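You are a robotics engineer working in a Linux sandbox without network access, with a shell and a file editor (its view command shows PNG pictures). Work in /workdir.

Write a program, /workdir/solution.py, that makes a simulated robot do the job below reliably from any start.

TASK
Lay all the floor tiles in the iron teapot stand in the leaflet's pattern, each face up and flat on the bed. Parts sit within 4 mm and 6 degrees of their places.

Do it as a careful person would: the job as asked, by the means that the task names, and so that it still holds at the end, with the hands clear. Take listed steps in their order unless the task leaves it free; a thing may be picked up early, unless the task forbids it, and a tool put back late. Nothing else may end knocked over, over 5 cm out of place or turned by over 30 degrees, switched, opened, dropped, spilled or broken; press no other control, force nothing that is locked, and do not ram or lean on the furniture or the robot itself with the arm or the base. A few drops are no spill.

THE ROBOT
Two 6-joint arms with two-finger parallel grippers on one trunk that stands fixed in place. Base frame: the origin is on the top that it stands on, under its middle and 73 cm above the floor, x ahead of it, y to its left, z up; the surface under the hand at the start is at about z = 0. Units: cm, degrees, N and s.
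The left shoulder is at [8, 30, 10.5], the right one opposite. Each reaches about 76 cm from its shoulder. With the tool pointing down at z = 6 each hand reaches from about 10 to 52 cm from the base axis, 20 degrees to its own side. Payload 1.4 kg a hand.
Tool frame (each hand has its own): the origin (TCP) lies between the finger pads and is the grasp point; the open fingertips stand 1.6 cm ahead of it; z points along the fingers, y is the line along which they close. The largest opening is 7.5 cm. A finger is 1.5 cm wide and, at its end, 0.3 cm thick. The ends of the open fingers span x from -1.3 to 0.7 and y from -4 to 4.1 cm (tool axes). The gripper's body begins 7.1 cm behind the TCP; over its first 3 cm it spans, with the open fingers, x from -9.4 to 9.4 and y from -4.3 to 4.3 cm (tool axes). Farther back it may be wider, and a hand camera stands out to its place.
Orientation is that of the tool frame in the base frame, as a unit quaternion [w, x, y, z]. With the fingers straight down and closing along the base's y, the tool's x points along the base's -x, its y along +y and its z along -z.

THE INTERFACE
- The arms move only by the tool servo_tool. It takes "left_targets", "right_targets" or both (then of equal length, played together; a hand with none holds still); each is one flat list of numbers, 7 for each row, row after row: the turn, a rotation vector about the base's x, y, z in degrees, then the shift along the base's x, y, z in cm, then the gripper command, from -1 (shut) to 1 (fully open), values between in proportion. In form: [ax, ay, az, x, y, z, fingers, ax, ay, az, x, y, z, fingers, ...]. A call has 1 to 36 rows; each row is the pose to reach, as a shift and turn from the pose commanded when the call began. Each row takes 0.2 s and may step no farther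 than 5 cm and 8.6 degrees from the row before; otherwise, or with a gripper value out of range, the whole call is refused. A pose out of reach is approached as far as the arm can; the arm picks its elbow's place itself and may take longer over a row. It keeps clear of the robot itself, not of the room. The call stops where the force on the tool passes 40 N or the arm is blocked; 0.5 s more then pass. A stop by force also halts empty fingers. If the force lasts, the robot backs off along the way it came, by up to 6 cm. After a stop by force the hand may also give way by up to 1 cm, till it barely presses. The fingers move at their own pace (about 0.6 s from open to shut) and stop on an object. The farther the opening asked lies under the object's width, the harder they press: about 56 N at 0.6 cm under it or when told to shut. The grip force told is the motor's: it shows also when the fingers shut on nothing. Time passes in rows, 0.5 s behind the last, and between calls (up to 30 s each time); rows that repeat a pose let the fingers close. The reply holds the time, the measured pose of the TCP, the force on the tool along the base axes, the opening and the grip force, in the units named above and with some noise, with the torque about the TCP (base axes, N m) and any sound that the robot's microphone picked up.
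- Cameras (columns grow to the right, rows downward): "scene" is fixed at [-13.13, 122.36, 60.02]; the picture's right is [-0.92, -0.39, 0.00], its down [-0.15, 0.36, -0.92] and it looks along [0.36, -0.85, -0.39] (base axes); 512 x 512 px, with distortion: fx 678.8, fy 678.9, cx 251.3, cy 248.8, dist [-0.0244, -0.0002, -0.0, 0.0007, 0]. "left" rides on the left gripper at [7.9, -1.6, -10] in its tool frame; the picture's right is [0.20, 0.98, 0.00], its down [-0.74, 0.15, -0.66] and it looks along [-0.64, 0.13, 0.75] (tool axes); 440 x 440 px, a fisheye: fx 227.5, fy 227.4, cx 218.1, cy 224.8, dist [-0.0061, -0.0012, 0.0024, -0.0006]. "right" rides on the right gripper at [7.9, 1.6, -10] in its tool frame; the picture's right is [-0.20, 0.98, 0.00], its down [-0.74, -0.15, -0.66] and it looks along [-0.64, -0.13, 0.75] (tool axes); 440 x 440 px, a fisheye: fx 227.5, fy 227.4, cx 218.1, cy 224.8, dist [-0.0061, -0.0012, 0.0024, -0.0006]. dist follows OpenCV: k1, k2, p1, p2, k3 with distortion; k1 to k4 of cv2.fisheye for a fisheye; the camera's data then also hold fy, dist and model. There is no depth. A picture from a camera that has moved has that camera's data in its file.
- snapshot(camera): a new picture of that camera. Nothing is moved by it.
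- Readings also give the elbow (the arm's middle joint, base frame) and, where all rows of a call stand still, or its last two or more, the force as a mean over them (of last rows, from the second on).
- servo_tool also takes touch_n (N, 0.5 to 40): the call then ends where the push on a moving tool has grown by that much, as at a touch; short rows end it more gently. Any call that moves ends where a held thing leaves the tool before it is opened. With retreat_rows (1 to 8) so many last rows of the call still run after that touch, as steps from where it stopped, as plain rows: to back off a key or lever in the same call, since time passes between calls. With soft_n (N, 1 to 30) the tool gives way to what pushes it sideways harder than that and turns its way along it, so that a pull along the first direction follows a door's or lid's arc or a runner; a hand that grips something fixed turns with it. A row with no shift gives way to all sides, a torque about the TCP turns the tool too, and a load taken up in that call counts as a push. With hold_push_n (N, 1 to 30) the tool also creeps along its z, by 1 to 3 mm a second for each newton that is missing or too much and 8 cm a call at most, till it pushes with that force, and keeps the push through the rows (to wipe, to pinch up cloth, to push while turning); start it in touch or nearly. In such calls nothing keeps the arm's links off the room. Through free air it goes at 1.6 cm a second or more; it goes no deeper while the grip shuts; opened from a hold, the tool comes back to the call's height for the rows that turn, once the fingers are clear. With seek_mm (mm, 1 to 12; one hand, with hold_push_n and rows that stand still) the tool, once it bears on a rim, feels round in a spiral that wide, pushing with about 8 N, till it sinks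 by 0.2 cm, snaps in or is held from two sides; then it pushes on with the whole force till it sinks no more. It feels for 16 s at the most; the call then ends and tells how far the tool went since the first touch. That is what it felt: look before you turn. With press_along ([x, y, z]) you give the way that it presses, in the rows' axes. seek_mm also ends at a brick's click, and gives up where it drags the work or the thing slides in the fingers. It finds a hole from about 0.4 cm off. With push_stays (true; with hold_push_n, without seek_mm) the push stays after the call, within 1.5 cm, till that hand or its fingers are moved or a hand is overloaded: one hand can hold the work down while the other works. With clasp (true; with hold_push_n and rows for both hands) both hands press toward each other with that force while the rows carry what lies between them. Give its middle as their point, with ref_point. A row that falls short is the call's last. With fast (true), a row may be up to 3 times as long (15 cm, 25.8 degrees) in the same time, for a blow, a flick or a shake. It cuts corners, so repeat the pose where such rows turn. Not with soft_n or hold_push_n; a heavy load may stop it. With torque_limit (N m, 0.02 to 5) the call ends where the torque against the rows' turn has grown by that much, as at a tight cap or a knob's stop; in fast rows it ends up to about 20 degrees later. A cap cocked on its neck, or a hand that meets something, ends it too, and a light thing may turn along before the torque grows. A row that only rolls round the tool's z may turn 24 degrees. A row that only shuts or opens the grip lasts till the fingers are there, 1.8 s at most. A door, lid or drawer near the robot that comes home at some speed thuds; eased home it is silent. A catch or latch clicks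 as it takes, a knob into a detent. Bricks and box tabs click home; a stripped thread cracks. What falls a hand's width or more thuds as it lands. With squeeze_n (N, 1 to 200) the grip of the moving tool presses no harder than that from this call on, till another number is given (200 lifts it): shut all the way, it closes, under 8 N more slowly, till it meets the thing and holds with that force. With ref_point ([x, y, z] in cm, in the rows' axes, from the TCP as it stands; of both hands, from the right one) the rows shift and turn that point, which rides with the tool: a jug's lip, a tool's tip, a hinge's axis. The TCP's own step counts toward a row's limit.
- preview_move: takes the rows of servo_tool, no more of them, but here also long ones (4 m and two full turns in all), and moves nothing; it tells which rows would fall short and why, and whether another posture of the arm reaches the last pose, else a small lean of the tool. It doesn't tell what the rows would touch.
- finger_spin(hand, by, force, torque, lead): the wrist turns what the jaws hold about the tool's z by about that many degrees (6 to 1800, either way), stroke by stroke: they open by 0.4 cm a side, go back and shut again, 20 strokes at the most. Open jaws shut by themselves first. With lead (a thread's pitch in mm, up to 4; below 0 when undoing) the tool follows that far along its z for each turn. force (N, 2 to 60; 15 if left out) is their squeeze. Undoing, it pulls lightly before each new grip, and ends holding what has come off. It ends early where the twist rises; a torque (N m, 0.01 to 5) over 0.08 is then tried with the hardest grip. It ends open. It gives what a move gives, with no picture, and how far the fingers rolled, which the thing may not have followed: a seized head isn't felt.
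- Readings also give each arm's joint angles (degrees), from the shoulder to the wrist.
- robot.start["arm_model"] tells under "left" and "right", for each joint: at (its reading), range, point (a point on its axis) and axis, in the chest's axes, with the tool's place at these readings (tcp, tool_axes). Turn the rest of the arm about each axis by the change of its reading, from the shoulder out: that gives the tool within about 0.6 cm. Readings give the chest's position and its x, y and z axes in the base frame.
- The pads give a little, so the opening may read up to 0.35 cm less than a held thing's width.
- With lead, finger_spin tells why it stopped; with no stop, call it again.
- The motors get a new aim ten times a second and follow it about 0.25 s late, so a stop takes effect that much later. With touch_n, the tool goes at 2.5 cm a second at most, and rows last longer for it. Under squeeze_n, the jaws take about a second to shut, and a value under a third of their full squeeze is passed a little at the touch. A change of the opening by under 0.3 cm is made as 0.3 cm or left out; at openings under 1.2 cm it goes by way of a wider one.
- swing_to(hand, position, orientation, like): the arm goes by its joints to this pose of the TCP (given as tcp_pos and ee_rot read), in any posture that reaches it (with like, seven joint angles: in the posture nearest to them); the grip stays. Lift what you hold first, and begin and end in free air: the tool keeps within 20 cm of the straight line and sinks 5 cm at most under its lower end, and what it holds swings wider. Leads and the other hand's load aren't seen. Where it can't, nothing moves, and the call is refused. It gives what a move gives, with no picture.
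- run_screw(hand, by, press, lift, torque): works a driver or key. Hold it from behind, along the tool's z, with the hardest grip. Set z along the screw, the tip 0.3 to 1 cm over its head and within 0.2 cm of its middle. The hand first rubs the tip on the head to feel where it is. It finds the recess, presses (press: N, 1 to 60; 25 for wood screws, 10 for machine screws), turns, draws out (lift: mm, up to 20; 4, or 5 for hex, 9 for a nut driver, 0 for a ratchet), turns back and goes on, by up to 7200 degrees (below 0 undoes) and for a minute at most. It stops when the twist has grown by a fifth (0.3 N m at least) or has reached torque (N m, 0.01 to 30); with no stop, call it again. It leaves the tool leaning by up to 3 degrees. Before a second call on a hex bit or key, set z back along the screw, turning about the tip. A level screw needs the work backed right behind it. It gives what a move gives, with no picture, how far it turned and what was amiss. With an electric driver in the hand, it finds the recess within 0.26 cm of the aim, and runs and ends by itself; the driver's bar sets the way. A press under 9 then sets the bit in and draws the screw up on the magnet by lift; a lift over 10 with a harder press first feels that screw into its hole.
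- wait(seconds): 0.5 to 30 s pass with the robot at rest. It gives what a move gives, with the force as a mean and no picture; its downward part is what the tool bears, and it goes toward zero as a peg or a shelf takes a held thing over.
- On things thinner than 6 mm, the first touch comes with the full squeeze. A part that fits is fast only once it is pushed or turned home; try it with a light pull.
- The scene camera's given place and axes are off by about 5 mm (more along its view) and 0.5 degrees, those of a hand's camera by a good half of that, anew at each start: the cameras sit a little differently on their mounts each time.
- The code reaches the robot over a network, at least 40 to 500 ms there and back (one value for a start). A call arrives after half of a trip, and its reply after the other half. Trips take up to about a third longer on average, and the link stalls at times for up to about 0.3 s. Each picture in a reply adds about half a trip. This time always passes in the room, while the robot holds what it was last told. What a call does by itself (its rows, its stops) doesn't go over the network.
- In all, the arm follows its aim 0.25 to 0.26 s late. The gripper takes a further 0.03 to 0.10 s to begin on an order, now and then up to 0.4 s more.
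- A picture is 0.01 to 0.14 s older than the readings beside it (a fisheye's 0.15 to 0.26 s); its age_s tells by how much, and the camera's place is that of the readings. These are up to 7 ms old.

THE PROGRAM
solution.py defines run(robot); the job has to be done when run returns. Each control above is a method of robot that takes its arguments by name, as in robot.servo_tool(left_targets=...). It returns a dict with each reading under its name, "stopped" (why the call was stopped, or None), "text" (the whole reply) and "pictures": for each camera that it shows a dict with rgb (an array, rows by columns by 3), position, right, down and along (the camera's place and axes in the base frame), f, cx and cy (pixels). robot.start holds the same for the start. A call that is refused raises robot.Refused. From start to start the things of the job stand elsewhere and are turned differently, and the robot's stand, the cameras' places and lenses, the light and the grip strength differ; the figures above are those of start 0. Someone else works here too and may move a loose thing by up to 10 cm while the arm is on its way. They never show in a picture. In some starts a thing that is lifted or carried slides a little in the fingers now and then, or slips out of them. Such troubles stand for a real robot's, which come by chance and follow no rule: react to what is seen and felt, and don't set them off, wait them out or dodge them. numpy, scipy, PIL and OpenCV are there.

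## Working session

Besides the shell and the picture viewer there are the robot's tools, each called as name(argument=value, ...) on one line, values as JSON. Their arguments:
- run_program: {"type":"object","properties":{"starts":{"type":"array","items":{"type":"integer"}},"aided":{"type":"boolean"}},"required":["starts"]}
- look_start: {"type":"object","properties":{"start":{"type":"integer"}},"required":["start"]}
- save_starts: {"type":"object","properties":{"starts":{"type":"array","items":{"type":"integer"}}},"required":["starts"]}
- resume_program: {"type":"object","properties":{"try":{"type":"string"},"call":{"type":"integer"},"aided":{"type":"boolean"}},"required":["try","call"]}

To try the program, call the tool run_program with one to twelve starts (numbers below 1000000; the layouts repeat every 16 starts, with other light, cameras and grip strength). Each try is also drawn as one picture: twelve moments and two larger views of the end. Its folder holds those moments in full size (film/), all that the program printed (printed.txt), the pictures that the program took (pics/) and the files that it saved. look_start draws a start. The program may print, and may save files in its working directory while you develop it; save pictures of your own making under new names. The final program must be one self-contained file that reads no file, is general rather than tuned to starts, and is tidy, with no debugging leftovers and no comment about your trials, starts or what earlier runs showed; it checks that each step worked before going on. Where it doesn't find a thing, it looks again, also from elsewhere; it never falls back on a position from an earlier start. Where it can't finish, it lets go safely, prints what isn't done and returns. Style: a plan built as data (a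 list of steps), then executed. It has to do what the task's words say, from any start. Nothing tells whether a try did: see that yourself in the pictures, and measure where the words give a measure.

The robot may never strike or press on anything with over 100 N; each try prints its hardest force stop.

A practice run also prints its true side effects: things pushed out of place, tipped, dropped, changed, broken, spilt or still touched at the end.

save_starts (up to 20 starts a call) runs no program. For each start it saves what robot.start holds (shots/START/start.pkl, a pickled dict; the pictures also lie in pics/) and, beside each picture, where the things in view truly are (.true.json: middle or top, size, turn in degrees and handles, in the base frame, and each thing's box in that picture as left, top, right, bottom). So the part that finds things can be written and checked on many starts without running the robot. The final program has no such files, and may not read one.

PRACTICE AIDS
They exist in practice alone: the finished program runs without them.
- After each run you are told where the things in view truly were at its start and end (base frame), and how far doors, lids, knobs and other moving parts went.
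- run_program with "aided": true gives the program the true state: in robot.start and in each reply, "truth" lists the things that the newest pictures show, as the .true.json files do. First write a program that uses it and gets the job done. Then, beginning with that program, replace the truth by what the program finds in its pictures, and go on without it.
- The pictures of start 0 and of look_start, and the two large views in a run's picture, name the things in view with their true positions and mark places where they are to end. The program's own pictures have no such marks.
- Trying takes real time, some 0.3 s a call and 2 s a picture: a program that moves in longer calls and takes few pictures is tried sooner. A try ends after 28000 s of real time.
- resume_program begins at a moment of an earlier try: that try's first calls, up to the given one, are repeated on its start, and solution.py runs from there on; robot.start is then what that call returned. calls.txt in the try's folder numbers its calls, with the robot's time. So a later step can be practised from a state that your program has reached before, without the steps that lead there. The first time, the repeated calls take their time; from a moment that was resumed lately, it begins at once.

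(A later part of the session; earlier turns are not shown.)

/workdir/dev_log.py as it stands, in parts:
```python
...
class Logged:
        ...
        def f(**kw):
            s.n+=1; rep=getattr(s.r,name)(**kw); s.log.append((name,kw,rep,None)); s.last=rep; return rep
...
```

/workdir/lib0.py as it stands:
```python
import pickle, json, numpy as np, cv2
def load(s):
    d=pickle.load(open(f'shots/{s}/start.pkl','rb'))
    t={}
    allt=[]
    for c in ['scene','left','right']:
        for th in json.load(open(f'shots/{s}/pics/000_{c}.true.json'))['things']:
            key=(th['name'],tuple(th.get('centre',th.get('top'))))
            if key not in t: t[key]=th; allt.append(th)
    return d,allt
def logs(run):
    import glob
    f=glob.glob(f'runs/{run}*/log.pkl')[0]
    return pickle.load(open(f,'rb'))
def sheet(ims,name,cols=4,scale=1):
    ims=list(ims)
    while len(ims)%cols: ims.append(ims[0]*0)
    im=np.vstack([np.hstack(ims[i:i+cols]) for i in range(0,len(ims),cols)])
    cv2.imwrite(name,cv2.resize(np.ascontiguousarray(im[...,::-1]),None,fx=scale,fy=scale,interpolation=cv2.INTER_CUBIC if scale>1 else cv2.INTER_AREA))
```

View /workdir/start0/pics/000_scene.png

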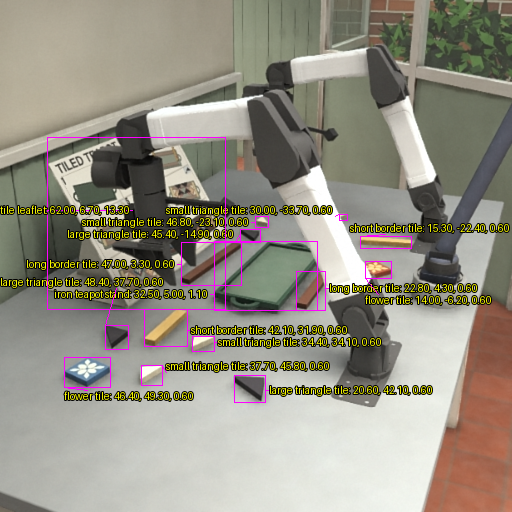

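```bash
cd /workdir && cat a6.py && python -c "
from lib0 import *
for s in [0]:
    d,t=load(s)
    for th in t: print(th)
    print(d.keys()); print({k:(v if k!='rgb' else v.shape) for k,v in d['pictures']['left'].items()})
"; ls runs v; ls runs/008_start2
```

```text
from lib0 import *; from vis1 import *
from scipy.optimize import least_squares
np.set_printoptions(precision=2)
F=pickle.load(open('fit2.pkl','rb'))
def feats(f):
    q=f['q']*D; a2=q[1]; a3=q[1]+q[2]-BEND; a4=q[1]+q[2]+q[3]; R,_=fk(f['h'],f['q']); sg=np.sign(f['qc']-f['q'])
    return {'off':[(j,1) for j in range(6)],
     'flex':[(1,np.sin(a2)),(1,np.sin(a3)),(2,np.sin(a3)),(3,np.sin(a4)),(4,np.cos(q[4]))],
     'gain':[(j,q[j]-[.6,.3,1.6,1.2,1.57,0][j]) for j in range(6)],
     'lash':[(j,sg[j]) for j in range(6)],
     'glash':[(3,np.tanh(np.sin(a4)*30)),(4,np.tanh(np.cos(q[4])*30)),(5,np.tanh(R[2,1]*30))],
     'harm':[(j,fn(q[j])) for j in range(6) for fn in (np.sin,np.cos)],
     'h2':[(j,fn(2*q[j])) for j in [5] for fn in (np.sin,np.cos)]}
def fit(G,use,show=False):
    h=G[0]['h']; M=[inv(pose(*fk(h,f['q'])))@campose(f['c']) for f in G]; M0=pose(Rotation.from_matrix([m[:3,:3] for m in M]).mean().as_matrix(),np.mean([m[:3,3] for m in M],0))
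    A=[]
    for f in G:
        ft=[x for u in use if u!='base' for x in feats(f)[u]]; a=np.zeros((6,len(ft)))
        for i,(j,v) in enumerate(ft): a[j,i]=v
        A.append(a)
    def errs(x):
        E=[]
        for f,a in zip(G,A):
            T=twist(x[6:12]*[1,1,1,D,D,D])@pose(*fk(h,f['q']+a@x[12:])); Tt=flat(0,0,0,.13)@f['C']@inv(M0@twist(x[:6]*[1,1,1,D,D,D]))
            E.append(np.r_[Tt[:3,3]-T[:3,3],rvec(Tt[:3,:3]@T[:3,:3].T)/D])
        return np.array(E)
    n=12+A[0].shape[1]; pr=np.r_[[.25]*3,[.3]*3,[1 if 'base' in use else .001]*6,[3]*(n-12)]
    r=least_squares(lambda x:np.r_[(errs(x)/([.05]*3+[.15]*3)).ravel(),x/pr],np.zeros(n))
    print(use,errs(r.x).std(0),*([r.x] if show else []))
    return r.x,errs(r.x),M0
if __name__=='__main__':
  for st in [15,0]:
    for h in SIDE:
        G=[f for f in F if f['st']==st and f['h']==h]; print(st,h,'vision sd',np.sqrt(np.median([np.diag(f['o']['cov']) for f in G],0))/[.1,.1,.1,D,D,D])
        fit(G,['off'],1); fit(G,['off','base']); fit(G,['off','flex']); fit(G,['off','lash']); fit(G,['off','flex','lash'],1); fit(G,['off','flex','lash','glash']);fit(G,['off','flex','lash','gain']); fit(G,['off','flex','lash','glash','harm','base'])
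{'name': 'iron teapot stand', 'centre': [32.5, 5.0, 1.1], 'size': [32.9, 13.3, 2.1], 'yaw': -90.0, 'tilt': 0, 'foot_top_z': [0.0, 2.1], 'box': [214, 241, 317, 310]}
{'name': 'long border tile', 'centre': [47.0, 3.3, 0.6], 'size': [21.5, 2.1, 1.2], 'yaw': -95.0, 'tilt': 0, 'foot_top_z': [0.0, 1.2], 'box': [181, 242, 241, 285]}
{'name': 'long border tile', 'centre': [22.8, 4.3, 0.6], 'size': [21.5, 2.1, 1.2], 'yaw': 91.0, 'tilt': 0, 'foot_top_z': [0.0, 1.2], 'box': [296, 271, 325, 310]}
{'name': 'short border tile', 'centre': [42.1, 31.9, 0.6], 'size': [11.5, 2.1, 1.2], 'yaw': 90.0, 'tilt': 0, 'foot_top_z': [0.0, 1.2], 'box': [144, 309, 187, 346]}
{'name': 'short border tile', 'centre': [15.3, -22.4, 0.6], 'size': [11.5, 2.1, 1.2], 'yaw': -167.0, 'tilt': 0, 'foot_top_z': [0.0, 1.2], 'box': [360, 236, 411, 248]}
{'name': 'small triangle tile', 'centre': [34.4, 34.1, 0.6], 'size': [4.6, 2.4, 1.2], 'yaw': -115.0, 'tilt': 0, 'foot_top_z': [0.0, 1.2], 'box': [192, 336, 214, 351]}
{'name': 'small triangle tile', 'centre': [37.7, 45.8, 0.6], 'size': [4.6, 2.4, 1.2], 'yaw': -105.0, 'tilt': 0, 'foot_top_z': [0.0, 1.2], 'box': [141, 365, 162, 385]}
{'name': 'small triangle tile', 'centre': [46.8, -23.1, 0.6], 'size': [4.6, 2.4, 1.2], 'yaw': -51.0, 'tilt': 0, 'foot_top_z': [0.0, 1.2], 'box': [255, 216, 268, 227]}
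{'name': 'small triangle tile', 'centre': [30.0, -33.7, 0.6], 'size': [4.6, 2.4, 1.2], 'yaw': 24.0, 'tilt': 0, 'foot_top_z': [0.0, 1.2], 'box': [339, 214, 347, 220]}
{'name': 'large triangle tile', 'centre': [48.4, 37.7, 0.6], 'size': [6.7, 3.4, 1.2], 'yaw': 133.0, 'tilt': 0, 'foot_top_z': [0.0, 1.2], 'box': [105, 325, 128, 349]}
{'name': 'large triangle tile', 'centre': [20.6, 42.1, 0.6], 'size': [6.7, 3.4, 1.2], 'yaw': 152.0, 'tilt': 0, 'foot_top_z': [0.0, 1.2], 'box': [234, 375, 265, 402]}
{'name': 'large triangle tile', 'centre': [45.4, -14.9, 0.6], 'size': [6.7, 3.4, 1.2], 'yaw': 143.0, 'tilt': 0, 'foot_top_z': [0.0, 1.2], 'box': [240, 229, 260, 242]}
{'name': 'large triangle tile', 'centre': [33.2, -23.1, 0.6], 'size': [6.7, 3.4, 1.2], 'yaw': 99.0, 'tilt': 0, 'foot_top_z': [0.0, 1.2]}
{'name': 'flower tile', 'centre': [14.0, -6.2, 0.6], 'size': [5.0, 5.0, 1.2], 'yaw': -127.0, 'tilt': 0, 'foot_top_z': [0.0, 1.2], 'box': [365, 261, 391, 278]}
{'name': 'flower tile', 'centre': [46.4, 49.3, 0.6], 'size': [5.0, 5.0, 1.2], 'yaw': -11.0, 'tilt': 0, 'foot_top_z': [0.0, 1.2], 'box': [64, 357, 110, 387]}
{'name': 'tile leaflet', 'centre': [62.0, 6.7, 13.3], 'size': [42.0, 19.3, 26.5], 'yaw': -91.0, 'tilt': 0, 'foot_top_z': [0.0, 26.5], 'box': [47, 137, 225, 309]}
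dict_keys(['stopped', 'text', 't', 'left_tcp_pos', 'left_ee_rot', 'left_wrist_force', 'left_wrist_torque', 'left_gripper_width', 'left_grasp_force', 'left_joint angles', 'left_elbow', 'right_tcp_pos', 'right_ee_rot', 'right_wrist_force', 'right_wrist_torque', 'right_gripper_width', 'right_grasp_force', 'right_joint angles', 'right_elbow', 'chest position', 'chest axes', 'pictures', 'arm_model'])
{'position': array([32.05, 27.77, 21.48]), 'right': array([-0.2072,  0.9783, -0.009 ]), 'down': array([0.7456, 0.1638, 0.646 ]), 'along': array([ 0.6334,  0.1272, -0.7633]), 'f': 227.5, 'cx': 218.1, 'cy': 224.8, 'fy': 227.4, 'dist': array([-0.0061, -0.0012,  0.0024, -0.0006]), 'model': 'fisheye', 'age_s': 0.224, 'rgb': (440, 440, 3)}
runs:
003_start0
004_start0
004_start15
005_start15
006_start15
008_start10
008_start12
008_start13
008_start2
008_start7

v:
a.png
sc0.png
sc1.png
sc2.png
sc3.png
calls.txt
film
film.png
log.pkl
pics
printed.txt
solution.py
```

```bash
cd /workdir && cat > maps.py <<'E'
from lib0 import *
import sys
def col(th):
    n=th['name']
    return (0,120,0) if 'stand' in n else (120,60,30) if 'long' in n else (220,170,0) if 'short' in n else (150,150,255) if 'small' in n else (0,0,0) if 'large' in n else (255,0,0) if 'flower' in n else (180,180,180)
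ims=[]
for s in [0,17]+list(range(2,16)):
    T={}
    for k in (s%16,s%16+16,s%16+32,s%16+48):
        try: d,t=load(k)
        except Exception: continue
        for th in t: T[(th['name'],tuple(np.round(th['centre'])))]=th
    im=np.full((300,400,3),255,np.uint8); f=lambda p:(np.c_[200-p[:,1]*2.1,230-p[:,0]*2.1]*16).astype(np.int32)
    for th in T.values():
        a=np.radians(th['yaw']); R=np.array([[np.cos(a),-np.sin(a)],[np.sin(a),np.cos(a)]]); P=np.array([[-1,-1],[1,-1],[0,1]] if 'tri' in th['name'] else [[-1,-1],[1,-1],[1,1],[-1,1]])*np.array(th['size'][:2])/2
        cv2.fillPoly(im,[f(P@R.T+th['centre'][:2])],col(th),cv2.LINE_AA,4)
    for y in (30,-30):
        c=tuple(f(np.array([[6,y]]))[0])
        for r in (4,49,64): cv2.circle(im,c,int(r*2.1*16),(200,200,255),1,cv2.LINE_AA,4)
    cv2.circle(im,tuple(f(np.array([[0,0]]))[0]),int(5.3*2.1*16),(0,0,255),1,cv2.LINE_AA,4)
    cv2.putText(im,f'{s}: {len(T)}',(5,15),0,.5,(0,0,0)); im[0]=0; im[:,0]=0; ims.append(im)
sheet(ims,'v/a.png')
E
python maps.py
```

```text
(no output)
```

View /workdir/v/a.png

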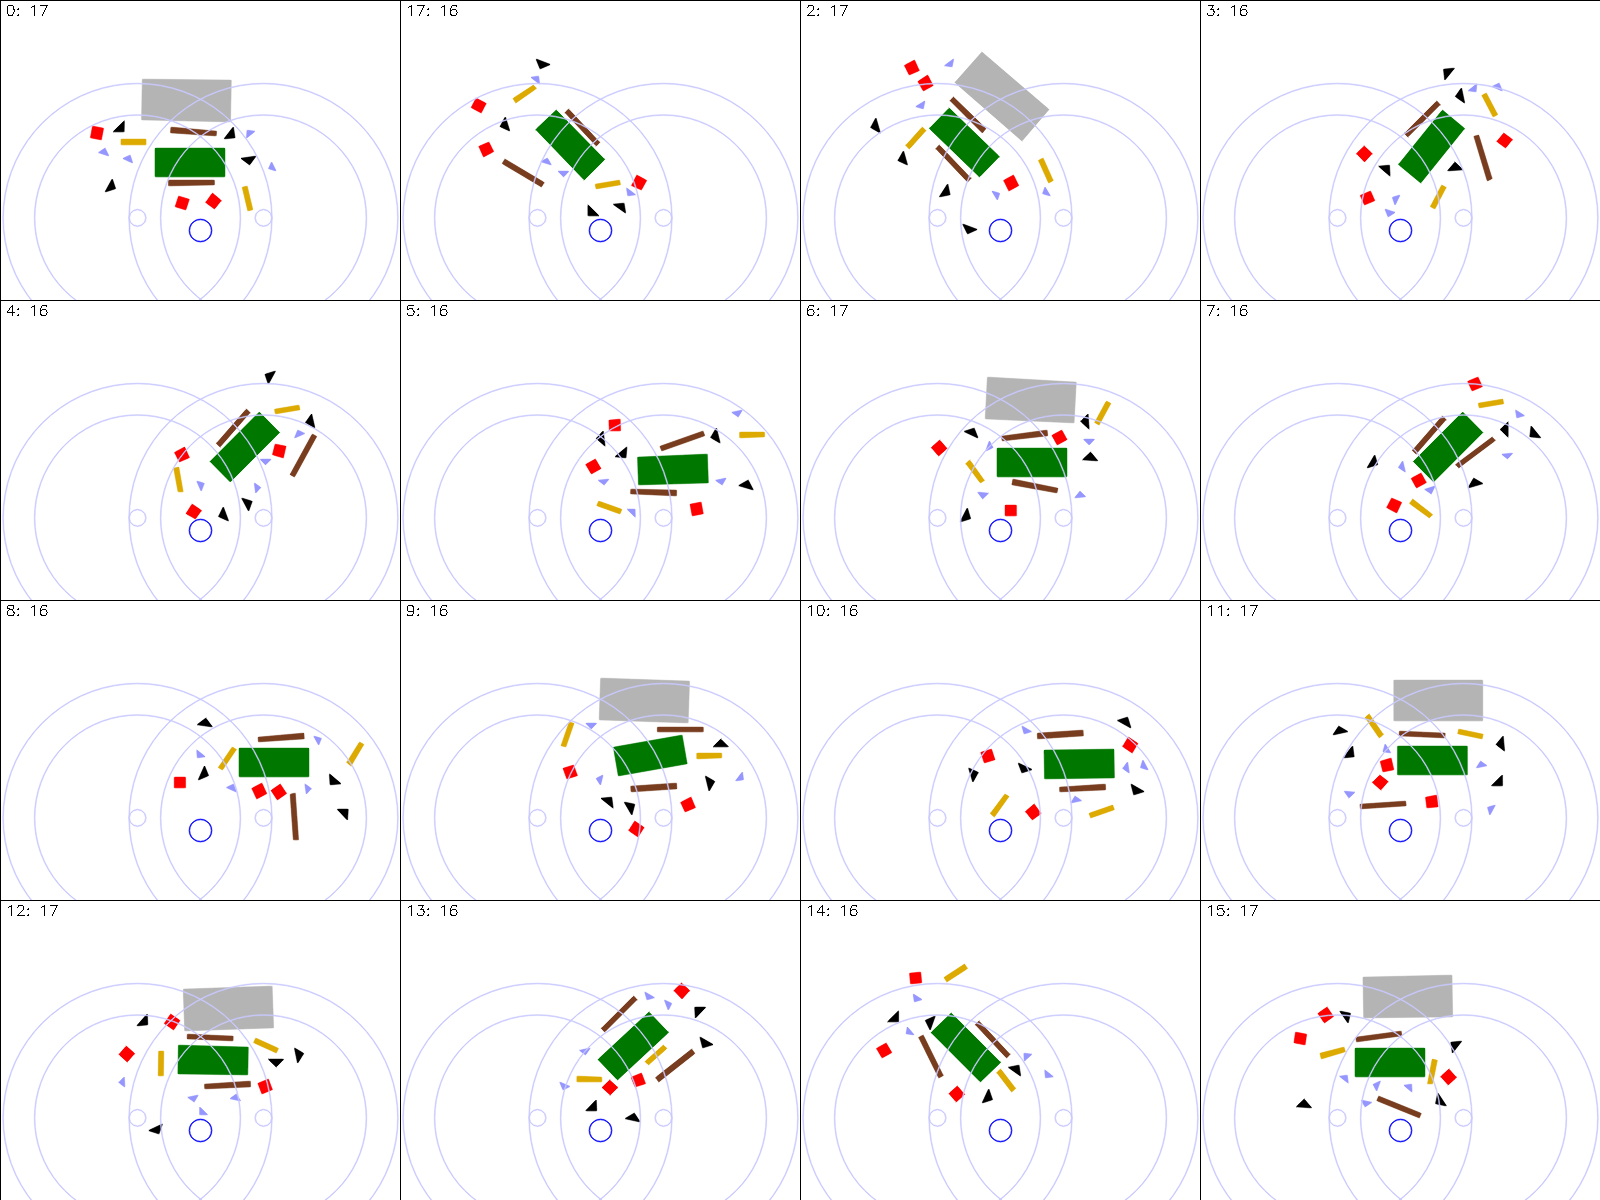

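```bash
cd /workdir && python -c "
from lib0 import *
S=[0]+list(range(2,32))+[34,35,39,55]
sheet([load(s)[0]['pictures']['right' if s%16 not in (1,2,14,0,15) else 'left']['rgb'][:330] for s in S],'v/a.png',6,.58)
"
```

```text
(no output)
```

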